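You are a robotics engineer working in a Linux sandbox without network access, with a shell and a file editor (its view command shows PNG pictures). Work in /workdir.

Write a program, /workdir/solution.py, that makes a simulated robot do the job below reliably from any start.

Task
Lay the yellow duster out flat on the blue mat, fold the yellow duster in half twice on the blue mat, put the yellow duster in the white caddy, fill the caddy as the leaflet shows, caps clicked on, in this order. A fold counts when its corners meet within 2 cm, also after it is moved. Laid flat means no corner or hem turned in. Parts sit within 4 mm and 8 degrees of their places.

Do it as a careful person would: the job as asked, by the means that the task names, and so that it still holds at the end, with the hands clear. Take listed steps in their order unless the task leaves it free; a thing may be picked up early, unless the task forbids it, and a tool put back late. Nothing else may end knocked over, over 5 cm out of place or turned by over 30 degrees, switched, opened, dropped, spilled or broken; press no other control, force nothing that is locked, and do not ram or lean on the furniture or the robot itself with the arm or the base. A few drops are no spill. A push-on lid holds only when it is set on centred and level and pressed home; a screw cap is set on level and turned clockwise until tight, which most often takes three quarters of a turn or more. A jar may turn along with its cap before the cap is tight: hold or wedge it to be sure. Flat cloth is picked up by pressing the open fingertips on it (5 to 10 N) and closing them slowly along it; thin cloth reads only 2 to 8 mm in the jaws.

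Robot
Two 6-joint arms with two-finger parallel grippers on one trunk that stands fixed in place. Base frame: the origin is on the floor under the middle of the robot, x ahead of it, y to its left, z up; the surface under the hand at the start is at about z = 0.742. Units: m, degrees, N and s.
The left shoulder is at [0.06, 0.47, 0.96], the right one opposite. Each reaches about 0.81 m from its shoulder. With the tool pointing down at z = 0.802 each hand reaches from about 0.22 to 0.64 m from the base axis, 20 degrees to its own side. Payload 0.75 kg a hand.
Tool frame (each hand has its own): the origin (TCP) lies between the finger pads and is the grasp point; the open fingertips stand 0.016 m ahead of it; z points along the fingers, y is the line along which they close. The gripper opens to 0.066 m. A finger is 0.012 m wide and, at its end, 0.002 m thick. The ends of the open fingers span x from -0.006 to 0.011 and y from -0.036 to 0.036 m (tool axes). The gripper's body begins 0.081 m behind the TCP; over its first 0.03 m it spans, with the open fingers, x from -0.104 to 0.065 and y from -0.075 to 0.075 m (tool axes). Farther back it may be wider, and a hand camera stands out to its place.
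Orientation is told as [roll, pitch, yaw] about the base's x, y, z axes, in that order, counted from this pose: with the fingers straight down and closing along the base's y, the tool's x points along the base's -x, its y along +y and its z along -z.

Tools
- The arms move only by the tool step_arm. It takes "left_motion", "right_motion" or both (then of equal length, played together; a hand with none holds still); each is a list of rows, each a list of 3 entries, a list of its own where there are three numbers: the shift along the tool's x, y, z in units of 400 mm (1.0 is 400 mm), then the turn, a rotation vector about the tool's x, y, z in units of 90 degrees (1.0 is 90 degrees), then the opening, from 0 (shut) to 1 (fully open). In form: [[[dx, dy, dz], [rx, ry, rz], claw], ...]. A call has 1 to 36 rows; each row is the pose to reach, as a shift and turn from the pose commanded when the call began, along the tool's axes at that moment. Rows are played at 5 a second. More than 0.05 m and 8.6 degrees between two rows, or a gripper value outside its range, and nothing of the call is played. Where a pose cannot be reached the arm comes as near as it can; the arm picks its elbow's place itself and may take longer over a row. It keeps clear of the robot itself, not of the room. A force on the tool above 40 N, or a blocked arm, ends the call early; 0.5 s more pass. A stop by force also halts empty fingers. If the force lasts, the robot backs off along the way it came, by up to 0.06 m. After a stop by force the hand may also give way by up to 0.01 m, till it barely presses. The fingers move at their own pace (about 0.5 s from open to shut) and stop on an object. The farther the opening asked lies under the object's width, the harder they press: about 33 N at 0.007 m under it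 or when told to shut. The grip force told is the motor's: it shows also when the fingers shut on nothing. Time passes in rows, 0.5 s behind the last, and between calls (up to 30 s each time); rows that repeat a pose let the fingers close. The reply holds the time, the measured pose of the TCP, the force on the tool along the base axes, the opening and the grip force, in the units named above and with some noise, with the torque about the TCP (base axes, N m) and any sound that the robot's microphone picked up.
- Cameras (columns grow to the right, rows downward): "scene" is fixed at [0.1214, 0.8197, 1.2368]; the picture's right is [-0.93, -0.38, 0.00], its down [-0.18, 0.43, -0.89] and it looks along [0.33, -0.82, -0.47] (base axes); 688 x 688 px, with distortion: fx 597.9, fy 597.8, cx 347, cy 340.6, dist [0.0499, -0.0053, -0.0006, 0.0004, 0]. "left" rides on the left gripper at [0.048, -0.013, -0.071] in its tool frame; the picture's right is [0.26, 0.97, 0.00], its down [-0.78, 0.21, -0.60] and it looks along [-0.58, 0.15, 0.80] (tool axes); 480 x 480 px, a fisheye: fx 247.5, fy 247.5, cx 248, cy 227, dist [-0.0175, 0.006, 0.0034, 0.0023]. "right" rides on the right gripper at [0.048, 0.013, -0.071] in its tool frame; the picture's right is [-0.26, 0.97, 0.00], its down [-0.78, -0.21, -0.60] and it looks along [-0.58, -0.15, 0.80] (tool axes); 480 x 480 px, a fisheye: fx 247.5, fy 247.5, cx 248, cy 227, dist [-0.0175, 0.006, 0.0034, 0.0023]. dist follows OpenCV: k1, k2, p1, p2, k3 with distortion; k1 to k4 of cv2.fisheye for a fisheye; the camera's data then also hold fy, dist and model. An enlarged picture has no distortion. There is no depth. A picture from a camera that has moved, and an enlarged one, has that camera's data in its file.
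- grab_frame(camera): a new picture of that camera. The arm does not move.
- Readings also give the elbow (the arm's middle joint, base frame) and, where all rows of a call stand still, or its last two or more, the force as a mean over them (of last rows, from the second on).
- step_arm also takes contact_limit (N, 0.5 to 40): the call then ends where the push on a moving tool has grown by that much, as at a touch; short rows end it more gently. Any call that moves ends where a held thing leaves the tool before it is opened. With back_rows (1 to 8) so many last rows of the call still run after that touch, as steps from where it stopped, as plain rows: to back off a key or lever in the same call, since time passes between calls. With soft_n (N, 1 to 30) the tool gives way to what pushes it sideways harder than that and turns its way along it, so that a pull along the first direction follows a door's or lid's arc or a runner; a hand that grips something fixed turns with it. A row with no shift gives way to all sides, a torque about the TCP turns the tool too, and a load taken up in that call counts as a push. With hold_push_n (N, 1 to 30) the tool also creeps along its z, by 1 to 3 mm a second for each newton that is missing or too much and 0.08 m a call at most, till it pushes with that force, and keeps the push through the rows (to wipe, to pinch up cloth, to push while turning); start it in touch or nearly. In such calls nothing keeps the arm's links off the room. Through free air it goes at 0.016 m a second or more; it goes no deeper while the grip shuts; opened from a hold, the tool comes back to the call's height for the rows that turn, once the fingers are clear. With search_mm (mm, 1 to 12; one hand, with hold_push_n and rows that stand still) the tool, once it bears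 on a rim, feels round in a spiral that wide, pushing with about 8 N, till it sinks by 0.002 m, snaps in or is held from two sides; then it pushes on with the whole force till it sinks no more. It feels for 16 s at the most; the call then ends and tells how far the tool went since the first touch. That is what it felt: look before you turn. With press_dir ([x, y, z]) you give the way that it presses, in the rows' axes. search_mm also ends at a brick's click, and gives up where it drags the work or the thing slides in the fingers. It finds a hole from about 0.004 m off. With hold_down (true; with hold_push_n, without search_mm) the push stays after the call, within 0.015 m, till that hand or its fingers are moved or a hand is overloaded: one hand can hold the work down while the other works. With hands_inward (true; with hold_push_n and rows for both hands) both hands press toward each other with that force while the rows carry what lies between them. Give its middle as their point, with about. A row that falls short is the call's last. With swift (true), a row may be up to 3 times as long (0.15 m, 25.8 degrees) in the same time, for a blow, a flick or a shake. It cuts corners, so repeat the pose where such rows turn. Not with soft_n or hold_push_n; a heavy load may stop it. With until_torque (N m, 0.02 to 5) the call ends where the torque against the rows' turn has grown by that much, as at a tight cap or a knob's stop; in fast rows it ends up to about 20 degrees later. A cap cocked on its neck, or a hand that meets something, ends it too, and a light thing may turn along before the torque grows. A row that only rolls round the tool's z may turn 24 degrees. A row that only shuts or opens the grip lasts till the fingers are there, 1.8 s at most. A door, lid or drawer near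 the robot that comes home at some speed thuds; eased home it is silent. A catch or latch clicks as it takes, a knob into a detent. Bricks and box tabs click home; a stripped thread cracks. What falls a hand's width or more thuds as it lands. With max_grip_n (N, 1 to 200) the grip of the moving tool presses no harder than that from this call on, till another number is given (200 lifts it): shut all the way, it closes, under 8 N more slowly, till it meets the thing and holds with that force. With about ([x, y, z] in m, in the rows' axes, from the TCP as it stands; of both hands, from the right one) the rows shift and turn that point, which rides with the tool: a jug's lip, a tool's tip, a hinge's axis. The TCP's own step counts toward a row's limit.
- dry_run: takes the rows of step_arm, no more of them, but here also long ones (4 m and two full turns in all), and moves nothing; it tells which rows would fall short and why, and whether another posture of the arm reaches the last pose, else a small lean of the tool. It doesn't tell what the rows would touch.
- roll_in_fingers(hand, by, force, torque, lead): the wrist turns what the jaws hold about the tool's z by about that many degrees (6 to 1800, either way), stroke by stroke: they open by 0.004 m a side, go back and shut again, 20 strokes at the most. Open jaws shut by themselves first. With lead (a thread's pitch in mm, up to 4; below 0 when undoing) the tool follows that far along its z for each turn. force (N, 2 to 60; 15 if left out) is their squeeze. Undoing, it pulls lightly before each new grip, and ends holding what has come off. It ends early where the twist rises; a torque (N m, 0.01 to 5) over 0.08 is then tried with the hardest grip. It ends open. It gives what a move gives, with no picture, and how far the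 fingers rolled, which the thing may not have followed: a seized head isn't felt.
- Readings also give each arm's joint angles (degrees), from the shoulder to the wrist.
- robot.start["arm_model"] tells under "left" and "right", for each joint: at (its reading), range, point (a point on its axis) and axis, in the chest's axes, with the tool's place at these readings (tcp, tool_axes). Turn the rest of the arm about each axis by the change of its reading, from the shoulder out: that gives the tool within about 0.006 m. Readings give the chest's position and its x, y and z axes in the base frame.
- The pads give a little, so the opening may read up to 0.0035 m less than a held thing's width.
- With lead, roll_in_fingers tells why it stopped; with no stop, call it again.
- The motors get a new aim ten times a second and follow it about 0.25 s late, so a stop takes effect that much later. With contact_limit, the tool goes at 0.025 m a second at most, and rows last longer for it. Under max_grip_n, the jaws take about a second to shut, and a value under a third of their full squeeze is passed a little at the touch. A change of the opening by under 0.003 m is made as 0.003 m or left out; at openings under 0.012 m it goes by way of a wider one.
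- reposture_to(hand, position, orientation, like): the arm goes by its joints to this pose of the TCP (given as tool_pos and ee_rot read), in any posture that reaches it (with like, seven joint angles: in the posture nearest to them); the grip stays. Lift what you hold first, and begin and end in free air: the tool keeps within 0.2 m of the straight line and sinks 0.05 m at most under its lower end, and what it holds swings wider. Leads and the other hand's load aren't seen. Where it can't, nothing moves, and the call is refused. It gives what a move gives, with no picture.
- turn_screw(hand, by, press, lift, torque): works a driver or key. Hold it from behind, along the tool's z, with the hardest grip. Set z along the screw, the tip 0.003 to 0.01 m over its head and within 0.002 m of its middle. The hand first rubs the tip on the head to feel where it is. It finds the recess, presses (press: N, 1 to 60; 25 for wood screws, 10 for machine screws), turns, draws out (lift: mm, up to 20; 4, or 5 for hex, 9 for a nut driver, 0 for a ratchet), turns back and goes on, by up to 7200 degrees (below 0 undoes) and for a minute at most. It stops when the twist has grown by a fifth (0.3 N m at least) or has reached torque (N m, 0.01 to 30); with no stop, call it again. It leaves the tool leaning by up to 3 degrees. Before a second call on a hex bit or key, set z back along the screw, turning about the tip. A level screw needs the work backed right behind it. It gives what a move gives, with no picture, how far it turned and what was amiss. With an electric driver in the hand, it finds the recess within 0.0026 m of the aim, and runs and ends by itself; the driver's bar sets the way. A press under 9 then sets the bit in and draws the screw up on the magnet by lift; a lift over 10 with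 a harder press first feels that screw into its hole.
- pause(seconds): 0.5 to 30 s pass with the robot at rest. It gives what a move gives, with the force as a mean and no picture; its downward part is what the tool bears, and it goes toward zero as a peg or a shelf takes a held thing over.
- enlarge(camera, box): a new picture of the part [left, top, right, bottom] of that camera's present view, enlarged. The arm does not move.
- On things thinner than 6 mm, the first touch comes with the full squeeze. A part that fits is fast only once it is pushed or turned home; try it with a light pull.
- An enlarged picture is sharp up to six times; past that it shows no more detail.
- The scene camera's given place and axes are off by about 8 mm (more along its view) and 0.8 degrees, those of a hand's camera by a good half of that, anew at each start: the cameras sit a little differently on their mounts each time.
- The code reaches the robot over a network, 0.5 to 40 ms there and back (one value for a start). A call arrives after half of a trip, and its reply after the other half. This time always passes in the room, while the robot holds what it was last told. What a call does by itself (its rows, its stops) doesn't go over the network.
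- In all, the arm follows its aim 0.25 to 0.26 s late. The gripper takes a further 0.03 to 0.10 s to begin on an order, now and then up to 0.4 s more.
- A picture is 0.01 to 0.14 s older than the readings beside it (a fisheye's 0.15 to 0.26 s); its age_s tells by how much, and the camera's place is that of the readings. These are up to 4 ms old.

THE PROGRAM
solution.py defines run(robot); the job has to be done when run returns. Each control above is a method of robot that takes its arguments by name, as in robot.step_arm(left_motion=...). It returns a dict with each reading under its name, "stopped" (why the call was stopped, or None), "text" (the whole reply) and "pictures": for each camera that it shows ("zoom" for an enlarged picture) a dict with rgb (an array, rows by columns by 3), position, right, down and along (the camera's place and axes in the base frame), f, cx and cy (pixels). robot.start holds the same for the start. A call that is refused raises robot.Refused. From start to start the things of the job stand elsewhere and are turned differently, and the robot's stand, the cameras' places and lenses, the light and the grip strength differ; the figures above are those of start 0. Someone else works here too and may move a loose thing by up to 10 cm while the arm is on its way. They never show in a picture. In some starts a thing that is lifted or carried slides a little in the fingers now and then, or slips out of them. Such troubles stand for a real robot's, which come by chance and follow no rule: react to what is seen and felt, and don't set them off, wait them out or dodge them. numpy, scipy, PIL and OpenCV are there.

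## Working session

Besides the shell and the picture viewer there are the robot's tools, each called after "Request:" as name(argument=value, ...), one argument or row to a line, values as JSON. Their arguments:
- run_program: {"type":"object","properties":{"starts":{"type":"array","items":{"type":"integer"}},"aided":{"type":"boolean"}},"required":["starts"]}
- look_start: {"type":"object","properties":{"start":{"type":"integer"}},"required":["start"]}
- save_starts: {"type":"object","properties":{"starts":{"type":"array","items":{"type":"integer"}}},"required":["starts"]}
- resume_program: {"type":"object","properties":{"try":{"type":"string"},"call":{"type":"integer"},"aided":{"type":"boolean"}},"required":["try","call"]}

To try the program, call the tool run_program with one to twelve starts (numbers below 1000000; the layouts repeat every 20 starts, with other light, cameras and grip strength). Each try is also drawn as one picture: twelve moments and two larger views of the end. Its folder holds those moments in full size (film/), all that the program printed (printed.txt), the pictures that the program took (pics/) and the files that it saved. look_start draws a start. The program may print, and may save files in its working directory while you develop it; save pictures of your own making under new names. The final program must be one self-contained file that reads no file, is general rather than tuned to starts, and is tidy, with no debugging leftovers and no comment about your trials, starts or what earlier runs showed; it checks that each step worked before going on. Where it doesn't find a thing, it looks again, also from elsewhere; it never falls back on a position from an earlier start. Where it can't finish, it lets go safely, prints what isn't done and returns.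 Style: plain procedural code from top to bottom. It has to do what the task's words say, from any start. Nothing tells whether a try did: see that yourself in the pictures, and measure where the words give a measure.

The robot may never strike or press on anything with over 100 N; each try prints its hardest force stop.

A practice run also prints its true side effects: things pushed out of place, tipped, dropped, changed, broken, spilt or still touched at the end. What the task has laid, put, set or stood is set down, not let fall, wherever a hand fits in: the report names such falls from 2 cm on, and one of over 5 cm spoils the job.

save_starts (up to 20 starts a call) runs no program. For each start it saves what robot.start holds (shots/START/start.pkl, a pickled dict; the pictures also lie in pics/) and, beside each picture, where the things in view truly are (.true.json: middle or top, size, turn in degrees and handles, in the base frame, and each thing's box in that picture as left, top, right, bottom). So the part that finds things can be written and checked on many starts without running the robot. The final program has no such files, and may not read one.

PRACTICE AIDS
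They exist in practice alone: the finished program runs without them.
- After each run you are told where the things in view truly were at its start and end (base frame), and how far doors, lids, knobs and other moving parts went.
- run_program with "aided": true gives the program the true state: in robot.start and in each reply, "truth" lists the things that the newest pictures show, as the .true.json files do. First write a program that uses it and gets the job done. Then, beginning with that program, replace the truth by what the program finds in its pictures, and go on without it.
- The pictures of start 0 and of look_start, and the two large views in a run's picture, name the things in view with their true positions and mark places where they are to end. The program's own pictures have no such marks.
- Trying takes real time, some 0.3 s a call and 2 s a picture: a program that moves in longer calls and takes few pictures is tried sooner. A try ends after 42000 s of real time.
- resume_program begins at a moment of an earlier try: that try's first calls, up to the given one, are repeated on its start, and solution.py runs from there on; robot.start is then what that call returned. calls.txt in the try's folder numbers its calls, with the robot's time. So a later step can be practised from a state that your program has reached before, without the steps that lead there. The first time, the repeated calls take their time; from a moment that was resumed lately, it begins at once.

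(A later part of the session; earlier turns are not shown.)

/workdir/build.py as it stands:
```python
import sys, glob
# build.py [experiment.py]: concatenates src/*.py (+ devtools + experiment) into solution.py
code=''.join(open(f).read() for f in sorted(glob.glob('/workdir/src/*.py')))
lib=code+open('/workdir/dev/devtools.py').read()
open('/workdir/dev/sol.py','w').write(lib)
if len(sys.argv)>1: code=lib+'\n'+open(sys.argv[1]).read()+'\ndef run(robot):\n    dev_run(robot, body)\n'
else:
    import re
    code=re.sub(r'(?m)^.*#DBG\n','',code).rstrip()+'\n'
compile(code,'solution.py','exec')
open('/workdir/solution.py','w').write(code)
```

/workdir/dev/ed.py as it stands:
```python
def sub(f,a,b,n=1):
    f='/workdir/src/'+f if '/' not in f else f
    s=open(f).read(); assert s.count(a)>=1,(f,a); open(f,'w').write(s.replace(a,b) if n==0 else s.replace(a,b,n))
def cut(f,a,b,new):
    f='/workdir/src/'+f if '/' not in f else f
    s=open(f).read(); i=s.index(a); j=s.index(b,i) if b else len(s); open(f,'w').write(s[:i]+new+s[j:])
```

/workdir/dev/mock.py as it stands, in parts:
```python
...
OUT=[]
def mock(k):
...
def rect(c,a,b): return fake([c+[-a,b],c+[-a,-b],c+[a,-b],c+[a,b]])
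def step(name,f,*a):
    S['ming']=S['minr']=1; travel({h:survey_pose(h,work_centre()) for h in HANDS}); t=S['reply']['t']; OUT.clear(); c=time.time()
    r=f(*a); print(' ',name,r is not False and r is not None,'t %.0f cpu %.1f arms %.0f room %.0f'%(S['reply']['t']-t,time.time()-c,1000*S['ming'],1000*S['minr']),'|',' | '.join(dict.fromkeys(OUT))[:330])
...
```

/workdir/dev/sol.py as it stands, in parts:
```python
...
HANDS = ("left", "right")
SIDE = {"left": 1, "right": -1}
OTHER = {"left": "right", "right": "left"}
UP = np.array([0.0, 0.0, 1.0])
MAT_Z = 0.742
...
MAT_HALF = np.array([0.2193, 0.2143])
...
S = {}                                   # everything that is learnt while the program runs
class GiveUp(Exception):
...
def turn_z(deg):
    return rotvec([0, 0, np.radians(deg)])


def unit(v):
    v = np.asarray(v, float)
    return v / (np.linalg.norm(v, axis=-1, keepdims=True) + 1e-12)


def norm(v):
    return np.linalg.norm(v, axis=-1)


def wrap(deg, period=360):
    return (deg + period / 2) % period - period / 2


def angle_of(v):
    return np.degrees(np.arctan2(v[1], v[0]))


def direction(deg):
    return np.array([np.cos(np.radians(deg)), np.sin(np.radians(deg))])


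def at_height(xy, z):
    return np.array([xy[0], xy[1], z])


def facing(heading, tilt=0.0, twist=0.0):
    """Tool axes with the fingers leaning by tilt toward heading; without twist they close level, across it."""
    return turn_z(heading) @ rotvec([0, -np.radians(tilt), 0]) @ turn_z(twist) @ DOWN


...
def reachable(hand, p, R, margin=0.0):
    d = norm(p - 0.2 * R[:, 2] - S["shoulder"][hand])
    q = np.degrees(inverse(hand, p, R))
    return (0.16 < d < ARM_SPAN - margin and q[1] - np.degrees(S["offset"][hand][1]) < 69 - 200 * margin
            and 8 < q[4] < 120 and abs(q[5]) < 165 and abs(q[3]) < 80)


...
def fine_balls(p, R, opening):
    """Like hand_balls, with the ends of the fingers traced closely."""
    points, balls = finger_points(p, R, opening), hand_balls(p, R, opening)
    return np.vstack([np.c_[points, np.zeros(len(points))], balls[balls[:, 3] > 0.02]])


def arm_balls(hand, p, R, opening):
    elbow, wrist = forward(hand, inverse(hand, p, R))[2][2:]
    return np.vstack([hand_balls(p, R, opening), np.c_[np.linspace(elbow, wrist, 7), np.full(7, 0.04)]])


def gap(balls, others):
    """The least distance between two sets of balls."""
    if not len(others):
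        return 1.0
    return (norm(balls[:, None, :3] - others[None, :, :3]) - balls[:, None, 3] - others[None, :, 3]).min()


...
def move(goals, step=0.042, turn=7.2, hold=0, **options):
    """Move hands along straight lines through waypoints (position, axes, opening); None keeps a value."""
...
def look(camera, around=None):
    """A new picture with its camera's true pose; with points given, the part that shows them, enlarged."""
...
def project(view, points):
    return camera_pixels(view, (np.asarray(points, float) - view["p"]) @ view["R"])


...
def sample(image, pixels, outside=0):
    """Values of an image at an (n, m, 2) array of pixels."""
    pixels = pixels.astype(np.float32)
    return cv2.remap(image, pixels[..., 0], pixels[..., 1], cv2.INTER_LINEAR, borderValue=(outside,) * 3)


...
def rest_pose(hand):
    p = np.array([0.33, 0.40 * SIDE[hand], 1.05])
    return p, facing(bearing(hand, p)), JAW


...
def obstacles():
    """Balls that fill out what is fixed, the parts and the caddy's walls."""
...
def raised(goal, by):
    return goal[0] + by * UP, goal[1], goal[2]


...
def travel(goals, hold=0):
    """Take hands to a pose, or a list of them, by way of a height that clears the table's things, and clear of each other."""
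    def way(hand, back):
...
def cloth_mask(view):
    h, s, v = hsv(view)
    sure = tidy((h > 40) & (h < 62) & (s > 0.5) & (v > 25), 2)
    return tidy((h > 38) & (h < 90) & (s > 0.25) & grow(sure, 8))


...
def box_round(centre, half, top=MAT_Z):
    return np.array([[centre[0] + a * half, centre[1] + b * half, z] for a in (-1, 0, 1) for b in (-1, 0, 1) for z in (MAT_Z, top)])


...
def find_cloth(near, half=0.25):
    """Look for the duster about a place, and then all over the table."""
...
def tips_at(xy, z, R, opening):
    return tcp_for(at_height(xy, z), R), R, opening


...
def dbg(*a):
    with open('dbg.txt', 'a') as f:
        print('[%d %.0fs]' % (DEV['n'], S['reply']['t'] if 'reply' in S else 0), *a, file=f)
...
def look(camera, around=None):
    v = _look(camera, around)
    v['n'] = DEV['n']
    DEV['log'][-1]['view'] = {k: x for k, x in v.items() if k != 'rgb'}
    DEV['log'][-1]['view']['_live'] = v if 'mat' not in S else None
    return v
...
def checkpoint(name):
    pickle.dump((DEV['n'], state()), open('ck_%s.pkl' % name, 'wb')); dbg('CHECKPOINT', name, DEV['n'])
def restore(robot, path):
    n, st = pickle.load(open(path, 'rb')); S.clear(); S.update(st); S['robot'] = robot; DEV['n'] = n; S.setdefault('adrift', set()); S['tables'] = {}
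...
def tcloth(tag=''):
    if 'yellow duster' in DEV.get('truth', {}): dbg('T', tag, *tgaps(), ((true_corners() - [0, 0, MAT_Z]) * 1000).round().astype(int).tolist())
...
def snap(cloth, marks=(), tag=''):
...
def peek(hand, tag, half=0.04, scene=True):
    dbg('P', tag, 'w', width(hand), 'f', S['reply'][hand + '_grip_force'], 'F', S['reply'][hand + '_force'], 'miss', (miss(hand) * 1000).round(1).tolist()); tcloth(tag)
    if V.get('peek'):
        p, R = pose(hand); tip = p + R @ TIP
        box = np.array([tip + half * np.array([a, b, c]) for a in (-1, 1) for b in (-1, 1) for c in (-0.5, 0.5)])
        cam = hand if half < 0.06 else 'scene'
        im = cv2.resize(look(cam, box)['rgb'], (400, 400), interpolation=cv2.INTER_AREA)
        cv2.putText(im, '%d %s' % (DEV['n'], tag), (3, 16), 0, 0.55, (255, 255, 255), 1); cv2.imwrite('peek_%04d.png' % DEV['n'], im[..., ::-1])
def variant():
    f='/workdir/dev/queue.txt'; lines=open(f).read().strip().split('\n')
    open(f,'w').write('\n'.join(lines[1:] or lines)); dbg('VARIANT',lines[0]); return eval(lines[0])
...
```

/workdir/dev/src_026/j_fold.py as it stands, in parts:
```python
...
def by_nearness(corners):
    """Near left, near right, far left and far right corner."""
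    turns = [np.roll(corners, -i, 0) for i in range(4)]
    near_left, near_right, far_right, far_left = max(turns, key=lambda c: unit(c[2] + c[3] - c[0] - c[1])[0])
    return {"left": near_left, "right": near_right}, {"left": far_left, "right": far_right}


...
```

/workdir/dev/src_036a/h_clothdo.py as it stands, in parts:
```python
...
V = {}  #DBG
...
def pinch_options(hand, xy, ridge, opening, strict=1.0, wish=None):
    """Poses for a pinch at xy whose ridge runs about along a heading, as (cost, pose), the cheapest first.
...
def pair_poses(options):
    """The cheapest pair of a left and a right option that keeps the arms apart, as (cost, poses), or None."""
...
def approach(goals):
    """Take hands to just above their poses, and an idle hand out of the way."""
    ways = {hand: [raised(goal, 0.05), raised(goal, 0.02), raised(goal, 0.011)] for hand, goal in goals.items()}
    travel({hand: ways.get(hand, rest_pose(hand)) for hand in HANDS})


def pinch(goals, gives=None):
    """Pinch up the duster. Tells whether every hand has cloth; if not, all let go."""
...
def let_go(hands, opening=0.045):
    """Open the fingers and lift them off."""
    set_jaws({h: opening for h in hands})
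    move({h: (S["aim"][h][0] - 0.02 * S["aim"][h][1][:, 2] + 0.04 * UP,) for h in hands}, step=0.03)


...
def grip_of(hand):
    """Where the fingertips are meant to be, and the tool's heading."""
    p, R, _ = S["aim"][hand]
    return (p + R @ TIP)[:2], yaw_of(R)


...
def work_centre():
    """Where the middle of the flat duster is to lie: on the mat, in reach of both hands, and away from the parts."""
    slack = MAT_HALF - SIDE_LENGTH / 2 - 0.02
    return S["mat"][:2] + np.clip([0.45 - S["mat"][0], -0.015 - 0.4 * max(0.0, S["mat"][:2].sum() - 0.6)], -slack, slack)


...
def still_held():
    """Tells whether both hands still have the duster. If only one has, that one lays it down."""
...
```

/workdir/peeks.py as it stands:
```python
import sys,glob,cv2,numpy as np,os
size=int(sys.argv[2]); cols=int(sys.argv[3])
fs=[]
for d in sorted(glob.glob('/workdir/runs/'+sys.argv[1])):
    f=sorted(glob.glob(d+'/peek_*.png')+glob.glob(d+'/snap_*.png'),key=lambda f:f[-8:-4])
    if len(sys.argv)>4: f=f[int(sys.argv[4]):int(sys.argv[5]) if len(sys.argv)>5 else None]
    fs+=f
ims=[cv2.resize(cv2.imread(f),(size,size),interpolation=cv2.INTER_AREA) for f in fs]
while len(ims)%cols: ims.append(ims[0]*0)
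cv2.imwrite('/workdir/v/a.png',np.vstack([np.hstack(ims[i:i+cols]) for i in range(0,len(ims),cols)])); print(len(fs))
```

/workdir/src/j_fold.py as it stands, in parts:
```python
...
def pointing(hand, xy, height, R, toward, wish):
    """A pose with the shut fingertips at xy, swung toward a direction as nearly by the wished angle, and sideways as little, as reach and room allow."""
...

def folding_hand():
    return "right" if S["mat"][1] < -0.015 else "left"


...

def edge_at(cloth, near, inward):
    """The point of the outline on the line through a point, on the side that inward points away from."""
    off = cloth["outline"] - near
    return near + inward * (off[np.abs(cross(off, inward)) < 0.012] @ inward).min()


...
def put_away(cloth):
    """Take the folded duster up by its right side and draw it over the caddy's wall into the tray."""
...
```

```bash
cd /workdir; for d in runs/037_* runs/038_*; do cut -c1-190 $d/dbg.txt | grep -v "T pressed"; done; python3 peeks.py '037_*' 300 6; cp v/a.png v/b.png;  python3 peeks.py '038_*' 300 6; python3 -c "
import cv2,numpy as np
cv2.imwrite('v/a.png',np.vstack([cv2.imread('v/b.png'),cv2.imread('v/a.png')]))"
```

```text
[99 146s] VARIANT [('K',(.028,.066,20,6),(.024,.06,0,6)),('K',(.028,.066,20,6),(.024,.06,0,6)),('N',.02,25,15,.05)]
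[99 146s] goal left [0.437 0.07 ] 45 20 True 0.156
[99 146s] goal right [ 0.438 -0.211] -45 0 True 0.008
[102 152s] P pressed left w 0.0643 f 0.1 F [-8.1, 8.9, 13.3] miss [-3.7, -0.9, -7.0]
[103 152s] P pressed right w 0.0611 f 0.2 F [-4.9, -3.3, 13.1] miss [-0.4, 0.2, -5.0]
[106 159s] shut [('left', 0.0042, 8.0), ('right', 0.004, 8.5)]
[106 159s] T shut 0.47 [27, 301, 11, 318, 314, 306] [[459, 89, 1], [444, 76, 19], [451, -225, 11], [449, -229, 1]]
[107 160s] P lifted left w 0.0035 f 9.6 F [4.2, -6.0, -2.4] miss [4.2, 7.4, -2.4]
[107 160s] T lifted left 0.41 [31, 295, 57, 313, 307, 305] [[445, 85, 48], [435, 72, 74], [450, -222, 64], [451, -225, 7]]
[108 160s] P lifted right w 0.0024 f 32.3 F [-0.7, 1.7, -3.1] miss [-0.3, -4.2, -0.7]
[108 160s] T lifted right 0.41 [31, 295, 57, 313, 307, 305] [[445, 85, 48], [435, 72, 74], [450, -222, 64], [451, -225, 7]]
[114 168s] T back 0.45 [20, 284, 20, 313, 301, 297] [[448, 87, 5], [458, 71, 11], [466, -213, 6], [452, -226, 2]]
[114 168s] goal left [0.438 0.067] 45 20 True 0.158
[114 168s] goal right [ 0.449 -0.209] -45 0 True 0.01
[117 172s] P pressed left w 0.0659 f 0.0 F [-2.8, 4.1, 7.5] miss [-0.1, 2.1, -6.4]
[118 172s] P pressed right w 0.0595 f 0.1 F [-1.9, -2.2, 12.1] miss [-1.2, 0.2, -3.3]
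[121 179s] shut [('left', 0.0043, 8.4), ('right', 0.0024, 11.1)]
[121 179s] T shut 0.4 [10, 295, 6, 293, 297, 291] [[447, 79, 9], [448, 76, 19], [455, -218, 2], [450, -214, 1]]
[122 181s] P lifted left w 0.0038 f 8.2 F [-0.5, 0.5, -3.5] miss [1.9, 0.3, 0.1]
[122 181s] T lifted left 0.35 [10, 296, 7, 294, 298, 291] [[443, 82, 63], [444, 79, 72], [455, -216, 59], [450, -212, 57]]
[123 181s] P lifted right w 0.0024 f 8.4 F [0.3, 2.3, -3.6] miss [-1.9, -3.1, -0.5]
[123 181s] T lifted right 0.35 [10, 296, 7, 294, 298, 291] [[443, 82, 63], [444, 79, 72], [455, -216, 59], [450, -212, 57]]
[129 189s] T back 0.42 [16, 279, 18, 293, 289, 283] [[448, 77, 11], [461, 68, 13], [476, -211, 11], [462, -215, 1]]
[129 189s] goal right [ 0.442 -0.071] 0 15 True 0.129
[131 194s] P pressed right w 0.0485 f 0.2 F [-5.4, -6.3, 24.0] miss [-7.7, -10.8, -25.6]
[134 201s] shut [('right', 0.0027, 22.9)]
[134 201s] T shut 0.41 [41, 232, 32, 293, 271, 255] [[452, 75, 9], [468, 37, 12], [481, -194, 6], [461, -218, 1]]
[135 203s] P lifted right w 0.0026 f 13.8 F [6.1, 6.2, -3.3] miss [1.2, -2.0, 0.2]
[135 203s] T lifted right 0.41 [60, 214, 30, 293, 273, 235] [[452, 75, 10], [469, 17, 10], [482, -196, 2], [462, -218, 1]]
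[141 211s] T back 0.41 [59, 217, 31, 293, 273, 238] [[451, 75, 11], [471, 20, 14], [483, -196, 6], [462, -218, 1]]
[141 211s] wall 776
[99 146s] VARIANT [('K',(.032,.066,-20,6),(.02,.052,20,6)),('K',(.032,.066,-20,6),(.02,.052,20,6)),('N',.012,15,15,.066)]
[99 146s] goal left [0.434 0.067] 45 -20 True 0.054
[99 146s] goal right [ 0.441 -0.214] -45 20 True 0.015
[102 152s] P pressed left w 0.0648 f 0.1 F [-7.2, 6.8, 9.9] miss [-3.2, 0.1, -5.0]
[103 152s] P pressed right w 0.0522 f 0.2 F [-1.8, -0.9, 11.2] miss [-2.2, 1.2, -5.0]
[106 155s] shut [('left', 0.0032, 6.4), ('right', 0.0021, 8.3)]
[106 155s] T shut 0.46 [19, 296, 13, 307, 306, 297] [[456, 80, 8], [440, 70, 6], [454, -226, 13], [450, -227, 1]]
[107 157s] P lifted left w 0.003 f 22.0 F [1.2, 0.1, -3.4] miss [1.2, -0.1, 2.5]
[107 157s] T lifted left 0.43 [20, 302, 65, 293, 313, 283] [[451, 85, 60], [434, 74, 59], [448, -228, 65], [460, -203, 6]]
[108 157s] P lifted right w 0.0019 f 32.3 F [-0.8, -0.3, -3.2] miss [2.3, 0.0, 0.5]
[108 157s] T lifted right 0.43 [20, 302, 65, 293, 313, 283] [[451, 85, 60], [434, 74, 59], [448, -228, 65], [460, -203, 6]]
[113 164s] T back 0.45 [18, 298, 21, 285, 304, 279] [[452, 82, 9], [435, 75, 7], [459, -222, 10], [461, -203, 2]]
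[113 164s] goal left [0.429 0.059] 45 -20 True 0.063
[113 164s] goal right [ 0.447 -0.208] -45 20 True 0.021
[116 168s] P pressed left w 0.0648 f 0.1 F [-6.7, 6.0, 12.0] miss [0.2, 1.8, -4.9]
[117 168s] P pressed right w 0.0514 f 0.0 F [-4.1, -3.7, 12.4] miss [-0.4, -1.6, -4.6]
[120 171s] shut [('left', 0.009, 8.1), ('right', 0.0022, 10.1)]
[120 171s] T shut 0.39 [21, 294, 23, 286, 303, 277] [[455, 81, 12], [437, 71, 14], [458, -222, 17], [457, -205, 1]]
[121 173s] P lifted left w 0.0088 f 22.2 F [2.5, -4.1, -3.2] miss [-1.3, 0.4, 0.8]
[121 173s] T lifted left 0.37 [21, 296, 67, 291, 307, 281] [[453, 85, 66], [436, 73, 69], [453, -222, 71], [464, -200, 9]]
[122 173s] P lifted right w 0.0022 f 32.0 F [0.6, 1.9, -3.3] miss [1.7, -3.5, -0.0]
[122 173s] T lifted right 0.37 [21, 296, 67, 291, 307, 281] [[453, 85, 66], [436, 73, 69], [453, -222, 71], [464, -200, 9]]
[128 180s] T back 0.39 [20, 294, 34, 273, 302, 265] [[456, 83, 7], [439, 73, 10], [467, -219, 18], [476, -189, 5]]
[128 180s] goal right [ 0.447 -0.063] 0 15 True 0.128
[130 185s] P pressed right w 0.0638 f 0.1 F [-6.9, -8.1, 18.1] miss [-4.7, -5.3, -15.5]
[133 192s] shut [('right', 0.0054, 15.8)]
[133 192s] T shut 0.39 [20, 276, 37, 248, 282, 243] [[465, 72, 2], [447, 65, 8], [474, -210, 14], [481, -175, 3]]
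[134 194s] P lifted right w 0.0022 f 32.0 F [6.0, 7.3, -2.4] miss [2.5, -3.9, -0.1]
[134 194s] T lifted right 0.38 [38, 220, 29, 222, 251, 191] [[471, 60, 1], [453, 27, 1], [479, -191, 5], [480, -162, 1]]
[140 202s] T back 0.39 [32, 222, 33, 216, 247, 192] [[475, 54, 3], [456, 28, 2], [479, -193, 11], [481, -162, 1]]
[140 202s] wall 324
10
10
```

View /workdir/v/a.png

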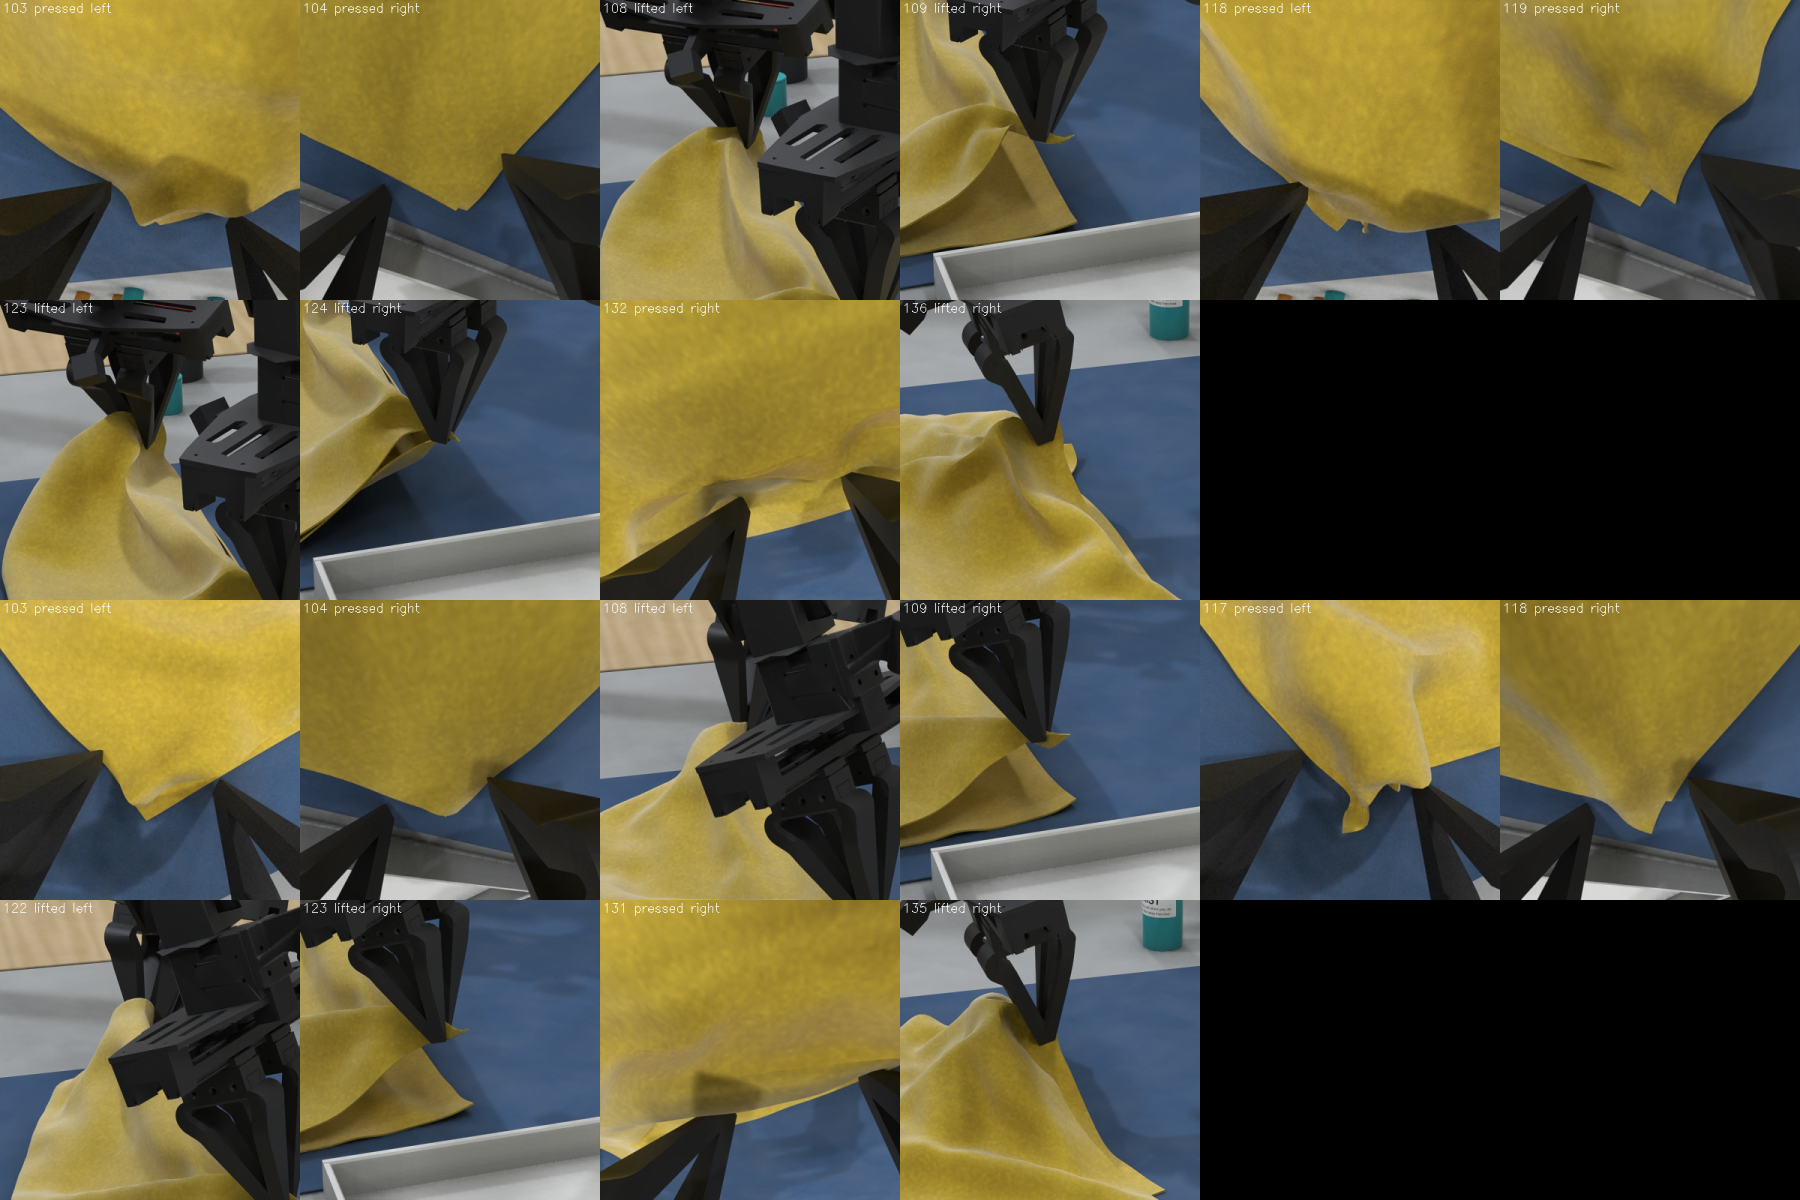

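```bash
cd /workdir
cp -r src dev/src_038; cat dev/src_036a/j_fold.py; cat dev/m10.py; sed -n 1,60p dev/mock.py
```

```text
# ---------------------------------------------------------------- folding the duster and putting it away


def closed_side():
    """The hand on whose side the first fold comes to lie."""
    return "right" if S["mat"][1] < 0.035 else "left"


def first_fold(cloth):
    """Lift the duster by the middles of its sides, so that it falls in half, and lay it down lengthwise."""
    near, far = by_nearness(cloth["corners"])
    middles = {h: (near[h] + far[h]) / 2 for h in HANDS}
    across, side = unit(middles["left"] - middles["right"]), SIDE[closed_side()]
    found = pair_poses({h: pinch_options(h, middles[h] - SIDE[h] * V['mid_in'] * across, angle_of(across), V['mid'], 20, side * 90) for h in HANDS})
    snap(cloth, found[1], 'flat')  #DBG
    if not found or not pinch(found[1]):
        return False
    tcloth('pinched')  #DBG
    x, span = max(S["mat"][0] - MAT_HALF[0] + 0.015, 0.275) + SIDE_LENGTH / 2, held_span()
    across = np.sqrt(0.785 ** 2 - (x + span / 2 - S["shoulder"]["left"][0]) ** 2) - S["shoulder"]["left"][1]
    y = S["mat"][1] + np.clip(side * max(0.15, 0.22 - across) - S["mat"][1], 0.025 - MAT_HALF[1], MAT_HALF[1] - 0.025)
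    start = np.array([x, y - side * 0.22])
    hang_up(start, 0.17, 90 - side * 90, hold=2)
    tcloth('hang')  #DBG
    if not still_held():
        return False
    lay_down(start, np.array([x, y]), 0.17, 90 - side * 90, span, 1)
    tcloth('down')  #DBG
    let_go(HANDS)
    return True


def hover_pose(hand, at, inward):
    """A pose from which the hand's camera sees the hems at a point from outside, or None."""
    for height in (0.05, 0.08, 0.11):
        for swing in (0, 15, -15, 30, -30, 45, -45, 60, -60):
            for tilt in (36, 42, 30, 24, 18):
                goal = tips_at(at, MAT_Z + height, facing(angle_of(inward) + swing, tilt), JAW)
                if reachable(hand, *goal[:2], 0.004) and gap(arm_balls(hand, *goal), obstacles()) > 0.01:
                    return goal
    return None


def close_look(hand, at, inward, half=0.04):
    goal = hover_pose(hand, at, inward)
    if goal is None:
        return None
    travel({hand: goal, OTHER[hand]: rest_pose(OTHER[hand])}, hold=1)
    return look(hand, box_round(at + 0.015 * inward, half))


def hem_at(view, near, out):
    """Where the duster ends, on the line through a point."""
    line = near + np.arange(0.03, -0.03, -0.0005)[:, None] * out
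    seen = sample(cloth_mask(view).astype(np.float32), project(view, np.c_[line, np.full(len(line), MAT_Z + 0.001)])[None])[0]
    return line[np.argmax(seen > 0.5)]


def second_fold(cloth):
    """Lift the strip by its middle, so that it falls in half, and lay it down away from the robot.

    At the open side the upper layer is pushed back first, so that the fingertips bear on the lower one and pinch up both."""
    near, far = by_nearness(cloth["corners"])
    closed, loose = closed_side(), OTHER[closed_side()]
    middles = {h: (near[h] + far[h]) / 2 for h in HANDS}
    out = unit(middles[loose] - middles[closed])
    push = pinch_options(loose, middles[loose] - 0.015 * out, angle_of(out), V['m_open'], 3)
    if not push:
        return False
    stroke({loose: push[0][1]}, {loose: -V['back'] * out})
    move({loose: raised((push[0][1][0] - at_height(0.01 * out, 0), *push[0][1][1:]), 0.05)}, step=0.02, hold=1)
    edge = hem_at(look(loose, box_round(middles[loose], 0.04)), middles[loose], out)
    tcloth('pushed')  #DBG
    found = pair_poses({closed: pinch_options(closed, middles[closed] + V['c_in'] * out, angle_of(out), V['c_open'], 20),
                        loose: [o for o in pinch_options(loose, edge - V['m_in'] * out, angle_of(out), V['m_open'], 20) if -o[1][1][2, 2] < 0.92]})
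    snap(cloth, found and found[1], 'strip')  #DBG
    if not found or not pinch(found[1]):
        return False
    move({h: (S['aim'][h][0] + 0.025 * UP,) for h in HANDS}, step=0.02, hold=1); look(loose, box_round(middles[loose], 0.06)); tcloth('both')  #DBG
    span = held_span() - 0.003
    middle = (grip_of("left")[0] + grip_of("right")[0]) / 2
    y = max(S["mat"][1] - MAT_HALF[1] + 0.105, -0.085 if closed == "right" else 0.0)
    end = np.array([max(0.51, S["mat"][0] - MAT_HALF[0] + 0.18), y])
    start = end - [0.24, 0]
    carry(line_ways([(middle, 0.11, 90, span), ((middle + start) / 2, 0.17, 90, span), (start, 0.17, 90, span)]), step=0.025, hold=2)
    look('scene', box_round(start, 0.12, 0.95)); tcloth('hang')  #DBG
    if not still_held():
        return False
    carry(line_ways([(start + t * (end - start), h, 90, span) for t, h in ((0.08, 0.145), (0.35, 0.10), (0.6, 0.055), (0.8, 0.03), (1, 0.022))]), step=0.025, hold=1)
    tcloth('down')  #DBG
    let_go(HANDS)
    return True


def put_away(cloth):
    """Take the folded duster up by a corner and lay it in the tray, with its four loose corners toward the right shoulder."""
    near, far = by_nearness(cloth["corners"])
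    centre, loose = cloth["corners"].mean(0), V['put'] == 'stack'
    at = near[OTHER[closed_side()]] if loose else far[closed_side()]
    options = corner_options("right", at, unit(centre - at), *((V['inset3'], V['open3']) if loose else (0.028, 0.04)), 3, angle_of((centre - at) * (1 if loose else -1)))
    snap(cloth, {'right': options[0][1]} if options else {}, 'packet')  #DBG
    if not options or not pinch({"right": options[0][1]}):
        return False
    tcloth('lifted')  #DBG
    here, yaw = grip_of("right")
    heading = S["caddy"][2] + (225 if loose else 45)
    turn = wrap(heading - angle_of(at - centre))
    out, tray = direction(heading), caddy_point([0.006, 0.006])
    start, end = tray - (norm(at - centre) + 0.003) * out, tray + norm(here - centre) * out
    length = norm(end - start)
    carry({"right": [(here + 0.4 * (centre - here), 0.5 * length, yaw), (centre, length + 0.06, yaw + turn / 3), (start, length + 0.06, yaw + turn)]}, step=0.03, hold=2)
    tcloth('over'); look('scene', box_round(start, 0.15, 1.0))  #DBG
    carry({"right": [(start + t * (end - start), max(0.03, h * length), yaw + turn) for t, h in ((0, 1.08), (0.15, 0.85), (0.6, 0.42), (0.97, 0))]}, step=0.025)
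    tcloth('down')  #DBG
    if V['put_unp'] and has_cloth("right"):
        unpinch({"right": tips_at(end, FLOOR_Z + 0.003, facing(yaw + turn, 8), 0.04)})
    else:
        move({"right": holding("right", end, 0.016, yaw + turn)}, step=0.01)
        let_go(["right"], 0.04)
    return True
import sys; sys.path.insert(0,'/workdir/dev')
from mock import *
import re
exec(re.search(r"V\.update\(.*\)",open('/workdir/dev/e12.py').read()).group(0))
for k in map(int,sys.argv[1:]):
    mock(k); m=S['mat'][:2]; print('LAYOUT',k,m); c=work_centre(); sq=rect(c,.155,.155); sol.peek=lambda *a:None
    old=sol.dbg; sol.dbg=lambda *a: OUT.append(' '.join(map(str,a))) if a[0]=='unreached' else old(*a)
    lean=lambda h:(S['aim'][h][1][:,2]*100).round().tolist()
    step('fold1',first_fold,sq); e=(grip_of('left')[0]+grip_of('right')[0])/2; print('   ',e.round(3),lean('left'),lean('right'))
    e=np.array([max(S["mat"][0] - MAT_HALF[0] + 0.025, 0.30), S["mat"][1] + np.clip(SIDE[folding_hand()] * 0.075 - S["mat"][1], -0.03, 0.04)])
    for V['from'] in HANDS:
        step('fold2'+V['from'],second_fold,rect(e+[.075,0],.075,.156)); print('   ',lean(folding_hand()))
        step('put',put_away,rect(e+[.075,-SIDE[V['from']]*.078],.075,.078)); print('   ',lean('right'))
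# kinematic stand-in for checking cloth code paths offline: python3 dev/mock.py layouts...
import sys,glob; sys.path.insert(0,'/workdir/dev')
import sol
from sol import *
OUT=[]
def mock(k):
    log,vs=load_run('030_start2406'); DEV['truth']={}
    for g in glob.glob('/workdir/shots/%d/**/*.true.json'%k,recursive=True):
        j=json.load(open(g)); j=j if isinstance(j,list) else j.get('things',j)
        for t in j: DEV['truth'].setdefault(t['name']+('2' if t['name']=='white caddy' and 'centre' in t else ''),t)
    S['mat']=np.r_[truth('blue mat')['top'][:2],0]; S['parts']={}; true_parts(); S['adrift']=set(); S.update({'last seen':{},'stowed':set(),'clicks':0})
    if k==18: del S['parts']['blower']
    for h in HANDS: S['offset'][h]*=0; S['aim'][h]=rest_pose(h); S['joints'][h]=inverse(h,*rest_pose(h)[:2]); S['command'][h]=rest_pose(h)[:2]
    S['reply']['t']=0
    def send(rows,**o):
        n=len(next(iter(rows.values()))); S['reply']['t']+=0.5+0.2*n; ob=obstacles()
        for i in range(n):
            for h,r in rows.items():
                p,R,op=r[i]; S['command'][h]=(p,R); q=inverse(h,p,R,S['joints'][h])
                if np.abs(q-S['joints'][h]).max()>0.6: OUT.append('JUMP %s %s %s'%(h,np.degrees(S['joints'][h]).round(),np.degrees(q).round()))
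                if norm(forward(h,q)[0]-p)>0.003: OUT.append('UNREACH %s %s'%(h,p.round(3)))
                if abs(q[3])>1.5 or abs(q[5])>2.97 or not 0.05<q[4]<2.15: OUT.append('WRIST %s %s'%(h,np.degrees(q).round()))
                S['joints'][h]=q; S['reply'][h+'_grip_width']=max(op,0.002); S['reply'][h+'_grip_force']=30
                S['minr']=min(S['minr'],gap(fine_balls(*pose(h),width(h)),ob))
            S['ming']=min(S['ming'],arms_gap(*[(*pose(h),width(h)) for h in HANDS]))
    sol.send=send; sol.command_for=lambda h,q: forward(h,q)[:2]; sol.look=lambda *a:None; sol.tcloth=sol.snap=sol.checkpoint=lambda *a:None
    sol.hem_at=lambda v,near,out: near
    sol.dbg=lambda *a: OUT.append(' '.join(map(str,a))) if a[0] in('short','lean') else OUT.append(str([x[:3] for x in a[1:]])) if a[0]=='nip' else OUT.append('slack %s'%a[1]) if a[0]=='laid' and a[1] else None
def fake(corners):
    c=np.array(corners,float); c=c if cross(c[1]-c[0],c[2]-c[1])>0 else c[::-1]
    cells=np.zeros(PLAN.shape[:2],np.uint8); cv2.fillPoly(cells,[np.round((c-PLAN[0,0])/CELL)[:,::-1].astype(np.int32)],1)
    o=outline_of(cells); return dict(corners=c,centre=PLAN[cells>0].mean(0),outline=o,tips=outline_tips(o),share=cells.sum()*(CELL/SIDE_LENGTH)**2)
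def rect(c,a,b): return fake([c+[-a,b],c+[-a,-b],c+[a,-b],c+[a,b]])
def step(name,f,*a):
    S['ming']=S['minr']=1; travel({h:survey_pose(h,work_centre()) for h in HANDS}); t=S['reply']['t']; OUT.clear(); c=time.time()
    r=f(*a); print(' ',name,r is not False and r is not None,'t %.0f cpu %.1f arms %.0f room %.0f'%(S['reply']['t']-t,time.time()-c,1000*S['ming'],1000*S['minr']),'|',' | '.join(dict.fromkeys(OUT))[:330])
if __name__=='__main__':
  V.update(steps=12,unp=4,give=0.008,inset=0.018,open=0.032,mid=0.044,mid_in=0.013,c_in=0.022,c_open=0.034,back=0.033,m_in=0.014,m_open=0.04,inset3=0.025,open3=0.06,put='stack',put_unp=1)
  for k in map(int,sys.argv[1:]):
    mock(k); m=S['mat'][:2]; print('LAYOUT',k,m); c=work_centre(); sq=rect(c,.155,.155)
    h=m+[-.135,.34]
    step('fetch',fetch,fake([h+[.097,-.035],h+[.04,.07],h+[-.06,.06],h+[-.06,-.08]]),unit([1,-.35]),0)
    step('kite',lambda:spread_away(best_pair(fake([c+[.16,.16],c+[-.08,.06],c+[-.13,-.12],c+[.02,-.11]]),True,0)))
    step('tri',lambda:spread_away(best_pair(fake([c+[.17,.185],c+[-.12,.1],c+[-.03,-.185]]),False,0)))
    step('toward',spread_toward,sq,0)
    step('smooth',lambda:smooth(rect(c,.148,.148)) or 1)
    step('fold1',first_fold,sq); y=grip_of('left')[0][1]; s=np.sign(y); x=max(m[0]-.2193+.015,.275)+.156; st=rect(np.array([x,y-s*.075]),.156,.075)
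    lo=OTHER[closed_side()]; near,far=by_nearness(st['corners'])
    for row,sg in ((near,1),(far,-1)):
        g=hover_pose(lo,row[lo],unit([sg,-SIDE[lo]])); print('   hover',g and (round(yaw_of(g[1])),round(np.degrees(np.arccos(-g[1][2,2]))),g[0][2].round(3)),end='')
    print()
    step('fold2',second_fold,st); e=(grip_of('left')[0]+grip_of('right')[0])/2
    for V['put'] in ('stack','closed'): step('put'+V['put'],put_away,rect(e-[.075,0],.075,.075))
```

```bash
cd /workdir && PYTHONPATH=dev python3 - <<'E'
from ed import *
cut('src/j_fold.py','def folding_hand():','def edge_at(','''def far_hand():
    """The hand that takes the far side of the strip for the second fold."""
    return "right" if S["mat"][1] < 0.035 else "left"


def fold_over(start, end, heading):
    """Lift the held line, so that the cloth falls in half, and lay it down along a way."""
    (left, _), (right, _) = grip_of("left"), grip_of("right")
    middle, back, half = (left + right) / 2, unit(start - end), (norm(left - right) - V['slack']) / 2 * direction(heading)
    axes = {h: turn_z(wrap(heading - angle_of(left - right))) @ S["aim"][h][1] for h in HANDS}

    def ways(marks):
        return {h: [pointing(h, xy + SIDE[h] * half, height, axes[h], back, V['lean']) for xy, height in marks] for h in HANDS}

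    move(ways([(middle, 0.1), (middle, 0.175), ((middle + start) / 2, 0.18), (start, 0.18)]), step=0.03, hold=2)
    peek('left', 'hang', 0.14)  #DBG
    if not still_held():
        return False
    move(ways([(start + t * (end - start), h) for t, h in V['lay']]), step=V['lay_step'], hold=1)
    peek('left', 'down', 0.14)  #DBG
    let_go(HANDS)
    return True


def first_fold(cloth):
    """Lift the duster by the middles of its sides and lay it down away from the robot, the lower half a little longer."""
    near, far = by_nearness(cloth["corners"])
    middles = {h: (near[h] + far[h]) / 2 + V['mid_off'] * unit(near[h] - far[h]) for h in HANDS}
    across = unit(middles["left"] - middles["right"])
    found = pair_poses({h: pinch_options(h, middles[h] - SIDE[h] * V['mid_in'] * across, angle_of(across), V['mid'], 20, -SIDE[h] * 90) for h in HANDS})
    snap(cloth, found[1], 'flat')  #DBG
    if not found or not pinch(found[1]):
        return False
    tcloth('pinched')  #DBG
    end = np.array([max(S["mat"][0] - MAT_HALF[0] + 0.025, 0.305) + 0.145, S["mat"][1] + np.clip(SIDE[far_hand()] * 0.06 - S["mat"][1], -0.03, 0.04)])
    return fold_over(end - [0.21, 0], end, 90)


def hem_at(view, near, inward):
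    """Where the duster begins, on the line through a point."""
    line = near + np.arange(-0.03, 0.03, 0.0005)[:, None] * inward
    seen = sample(cloth_mask(view).astype(np.float32), project(view, np.c_[line, np.full(len(line), MAT_Z + 0.001)])[None])[0]
    return line[np.argmax(seen > 0.5)]


def second_fold(cloth):
    """Lift the strip by its middle and lay it down toward the caddy. At the open side the fingertips bear on the lower hem."""
    near, far = by_nearness(cloth["corners"])
    outer, inner = far_hand(), OTHER[far_hand()]
    hem, crease = (near["left"] + near["right"]) / 2, (far["left"] + far["right"]) / 2
    inward = direction(angle_of(near["left"] + far["left"] - near["right"] - far["right"]) - 90)
    middle = (hem + crease) / 2
    hem, crease = edge_at(cloth, middle, inward), edge_at(cloth, middle, -inward)

    def poses():
        options = {inner: [o for o in pinch_options(inner, hem + (0.005 + V['n_in']) * inward, angle_of(inward), V['n_open'], 20, angle_of(inward)) if -o[1][1][2, 2] < np.cos(np.radians(V['n_tilt']))],
                   outer: pinch_options(outer, crease + (0.005 - V['c_in']) * inward, angle_of(inward), V['c_open'], 20, angle_of(inward))}
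        return pair_poses(options)

    found = poses()
    snap(cloth, found and found[1], 'strip')  #DBG
    if not found:
        return False
    travel({h: raised(goal, 0.05) for h, goal in found[1].items()}, hold=1)
    before = hem  #DBG
    hem = hem_at(look(inner, box_round(hem, 0.04)), hem, inward)
    dbg('hem', before.round(4), hem.round(4), crease.round(4)); peek(inner, 'hover')  #DBG
    found = poses()
    if not found or not pinch(found[1]):
        return False
    move({h: (S["aim"][h][0] + 0.02 * UP,) for h in HANDS}, step=0.02, hold=1)
    peek(inner, 'lifted', 0.059)  #DBG
    x = (grip_of("left")[0] + grip_of("right")[0])[0] / 2
    end = np.array([x, max(S["mat"][1] - MAT_HALF[1] + 0.035, -0.1) if outer == "right" else 0.0])
    reach = np.sqrt(0.72 ** 2 - (grip_of("right")[0][0] - S["shoulder"]["right"][0]) ** 2) + S["shoulder"]["right"][1]
    return fold_over(np.array([x, min(end[1] + 0.23, reach)]), end, 90 + SIDE[inner] * 90)


''')
cut('src/j_fold.py','''def second_fold(cloth):
    """Take up one end''','def put_away(','')
sub('src/h_clothdo.py','''    travel({hand: ways.get(hand, rest_pose(hand)) for hand in HANDS})
''','''    if all(norm(S["aim"][hand][0] - way[0][0]) < 0.025 and hand not in S["adrift"] for hand, way in ways.items()):
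        move(ways)
    else:
        travel({hand: ways.get(hand, rest_pose(hand)) for hand in HANDS})
''')
E
cat > dev/e12.py <<'E'
def body(robot):
    V.update(peek=1,mid=0.044,mid_in=0.013,mid_off=0.006,lean=5,aside=2,slack=0.002,lay=((0.08,0.145),(0.35,0.10),(0.6,0.055),(0.8,0.03),(1,0.02)),lay_step=0.025,n_in=0.004,n_open=0.044,n_tilt=26,c_in=0.008,c_open=0.044,tilt=7.5,thick=1.0,outside=0.008,press=8,rows=6,calls=3,depth3=0.035)
    V.update(variant())
    restore(robot,'/workdir/runs/035_start4317/ck_flat.pkl')
    cloth=find_cloth(work_centre()); tcloth('FLAT')
    ok=first_fold(cloth); cloth=find_cloth(work_centre()); tcloth('FOLD1'); checkpoint('f1')
    if not ok: return
    ok=second_fold(cloth); cloth=find_cloth(work_centre()); tcloth('FOLD2'); checkpoint('f2'); snap(cloth,(),'packet')
E
cat > dev/m10.py <<'E'
import sys; sys.path.insert(0,'/workdir/dev')
from mock import *
import re
exec(re.search(r"V\.update\(peek.*\)",open('/workdir/dev/e12.py').read()).group(0))
for k in map(int,sys.argv[1:]):
    mock(k); m=S['mat'][:2]; print('LAYOUT',k,m); c=work_centre(); sq=rect(c,.155,.155)
    sol.peek=lambda h,tag,*a: OUT.append('%s %s %s'%(tag,lean('left'),lean('right'))) if tag in('hang','down') else None
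    old=sol.dbg; sol.dbg=lambda *a: OUT.append(' '.join(map(str,a))) if a[0]=='unreached' else old(*a)
    lean=lambda h:(S['aim'][h][1][:2,2]*100).round().astype(int).tolist()
    step('fold1',first_fold,sq); e=(grip_of('left')[0]+grip_of('right')[0])/2+at_height([0,0],0)[:2]
    step('fold2',second_fold,rect(e-[.068,0],.079,.156)); e=(grip_of('left')[0]+grip_of('right')[0])/2; print('    end',e.round(3))
E
python3 build.py dev/e12.py && python3 dev/m10.py 0 1 2 3 4 6 8 18
```

```text
LAYOUT 0 [0.466 0.01 ]
  fold1 True t 14 cpu 0.8 arms 52 room 20 | [('l', 18, -90), ('r', 18, 90)] | hang [-8, -31] [-8, 31] | down [-8, -31] [-8, 31]
  fold2 True t 17 cpu 1.4 arms 11 room 23 | [('l', 30, 0), ('r', 12, 0)] | hang [50, 10] [41, 53] | down [50, -2] [21, 9]
    end [ 0.378 -0.101]
LAYOUT 1 [0.566 0.11 ]
  fold1 True t 14 cpu 0.7 arms 114 room 13 | [('l', 18, -90), ('r', 18, 90)] | hang [-8, -31] [-8, 31] | down [-8, -31] [-8, 31]
  fold2 True t 16 cpu 0.9 arms 16 room 64 | [('l', 18, 0), ('r', 42, 7)] | hang [31, 7] [67, 45] | down [39, -13] [67, 12]
    end [0.441 0.   ]
LAYOUT 2 [0.466 0.11 ]
  fold1 True t 14 cpu 0.7 arms 102 room 18 | [('l', 18, -90), ('r', 18, 90)] | hang [-8, -31] [-8, 31] | down [-8, -31] [-8, 31]
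  fold2 True t 17 cpu 1.3 arms 4 room 25 | [('l', 12, 0), ('r', 27, 0)] | hang [21, 8] [45, 56] | down [21, -1] [45, 6]
    end [ 0.378 -0.   ]
LAYOUT 3 [ 0.566 -0.04 ]
  fold1 True t 14 cpu 0.7 arms 112 room 20 | [('l', 18, -90), ('r', 18, 90)] | hang [-8, -31] [-8, 31] | down [-8, -31] [-8, 31]
  fold2 True t 16 cpu 1.0 arms 15 room 81 | [('l', 36, 0), ('r', 15, 0)] | hang [59, 10] [42, 53] | down [59, -8] [26, 10]
    end [ 0.443 -0.1  ]
LAYOUT 4 [0.516 0.01 ]
  fold1 True t 14 cpu 0.8 arms 72 room 18 | [('l', 12, -90), ('r', 18, 90)] | hang [-9, -21] [-8, 31] | down [-9, -21] [-8, 31]
  fold2 True t 17 cpu 1.3 arms 7 room 34 | [('l', 36, 0), ('r', 18, 0)] | hang [59, 10] [43, 53] | down [59, -1] [31, 10]
    end [ 0.393 -0.101]
LAYOUT 6 [ 0.516 -0.04 ]
  fold1 True t 14 cpu 0.8 arms 85 room 21 | [('l', 18, -90), ('r', 18, 90)] | hang [-8, -31] [-8, 31] | down [-8, -31] [-8, 31]
  fold2 True t 17 cpu 1.1 arms 8 room 34 | [('l', 36, 0), ('r', 18, 0)] | hang [59, 10] [43, 53] | down [59, -1] [31, 10]
    end [ 0.393 -0.101]
LAYOUT 8 [ 0.466 -0.09 ]
  fold1 True t 14 cpu 0.8 arms 107 room 10 | [('l', 18, -90), ('r', 18, 90)] | hang [-8, -31] [-8, 31] | down [-8, -31] [-8, 31]
  fold2 True t 17 cpu 1.3 arms 6 room 27 | [('l', 27, 0), ('r', 12, 0)] | hang [45, 10] [41, 53] | down [45, -2] [21, 9]
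    end [ 0.378 -0.101]
LAYOUT 18 [0.516 0.06 ]
  fold1 True t 14 cpu 0.7 arms 79 room 19 | [('l', 18, -90), ('r', 18, 90)] | hang [-8, -31] [-8, 31] | down [-8, -31] [-8, 31]
  fold2 True t 17 cpu 1.1 arms 6 room 34 | [('l', 18, 0), ('r', 36, 0)] | hang [31, 7] [59, 50] | down [35, 3] [59, 5]
    end [ 0.392 -0.001]
```

```bash
cd /workdir && cat > dev/m11.py <<'E'
import sys; sys.path.insert(0,'/workdir/dev')
from mock import *
mock(0)
def worst(a,b):
    A,B=arm_balls('left',*a),arm_balls('right',*b); D=norm(A[:,None,:3]-B[None,:,:3])-A[:,None,3]-B[None,:,3]; i,j=np.unravel_index(D.argmin(),D.shape); return round(D.min()*1000),int(i),int(j)
for hn in (0,180):
  for hf in (0,180):
    print('near heading',hn,'far heading',hf)
    for tn in (20,30,40):
        row=[]
        for tf in (0,10,20):
            a=tips_at([.312,-.02],MAT_Z,facing(0,tn,hn),.044); b=tips_at([.455,-.02],MAT_Z,facing(0,tf,hf),.044)
            row.append((worst(a,b),int(reachable('left',*a[:2])),int(reachable('right',*b[:2])),round(gap(fine_balls(*a),obstacles())*1000)))
        print('  ',tn,row)
E
python3 dev/m11.py
```

```text
near heading 0 far heading 0
   20 [((23, 15, 10), 1, 0, 36), ((3, 15, 12), 1, 1, 36), ((-25, 15, 12), 1, 1, 36)]
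   30 [((45, 15, 20), 1, 0, 23), ((25, 15, 21), 1, 1, 23), ((-3, 15, 22), 1, 1, 23)]
   40 [((64, 15, 20), 1, 0, 15), ((47, 15, 21), 1, 1, 15), ((20, 15, 21), 1, 1, 15)]
near heading 0 far heading 180
   20 [((-45, 15, 15), 1, 0, 36), ((-31, 15, 15), 1, 1, 36), ((-30, 15, 12), 1, 1, 36)]
   30 [((-21, 15, 15), 1, 0, 23), ((-23, 15, 15), 1, 1, 23), ((-9, 15, 14), 1, 1, 23)]
   40 [((4, 15, 15), 1, 0, 15), ((-6, 15, 15), 1, 1, 15), ((0, 15, 15), 1, 1, 15)]
near heading 180 far heading 0
   20 [((33, 10, 10), 1, 0, -14), ((19, 10, 10), 1, 1, -14), ((11, 10, 10), 1, 1, -14)]
   30 [((52, 10, 10), 1, 0, -38), ((37, 10, 10), 1, 1, -38), ((28, 10, 10), 1, 1, -38)]
   40 [((70, 10, 10), 1, 0, -48), ((55, 10, 10), 1, 1, -48), ((44, 10, 10), 1, 1, -48)]
near heading 180 far heading 180
   20 [((-11, 10, 15), 1, 0, -14), ((-40, 10, 15), 1, 1, -14), ((-52, 10, 15), 1, 1, -14)]
   30 [((5, 10, 15), 1, 0, -38), ((-22, 10, 15), 1, 1, -38), ((-41, 10, 15), 1, 1, -38)]
   40 [((23, 10, 15), 1, 0, -48), ((-4, 10, 15), 1, 1, -48), ((-24, 10, 15), 1, 1, -48)]
```

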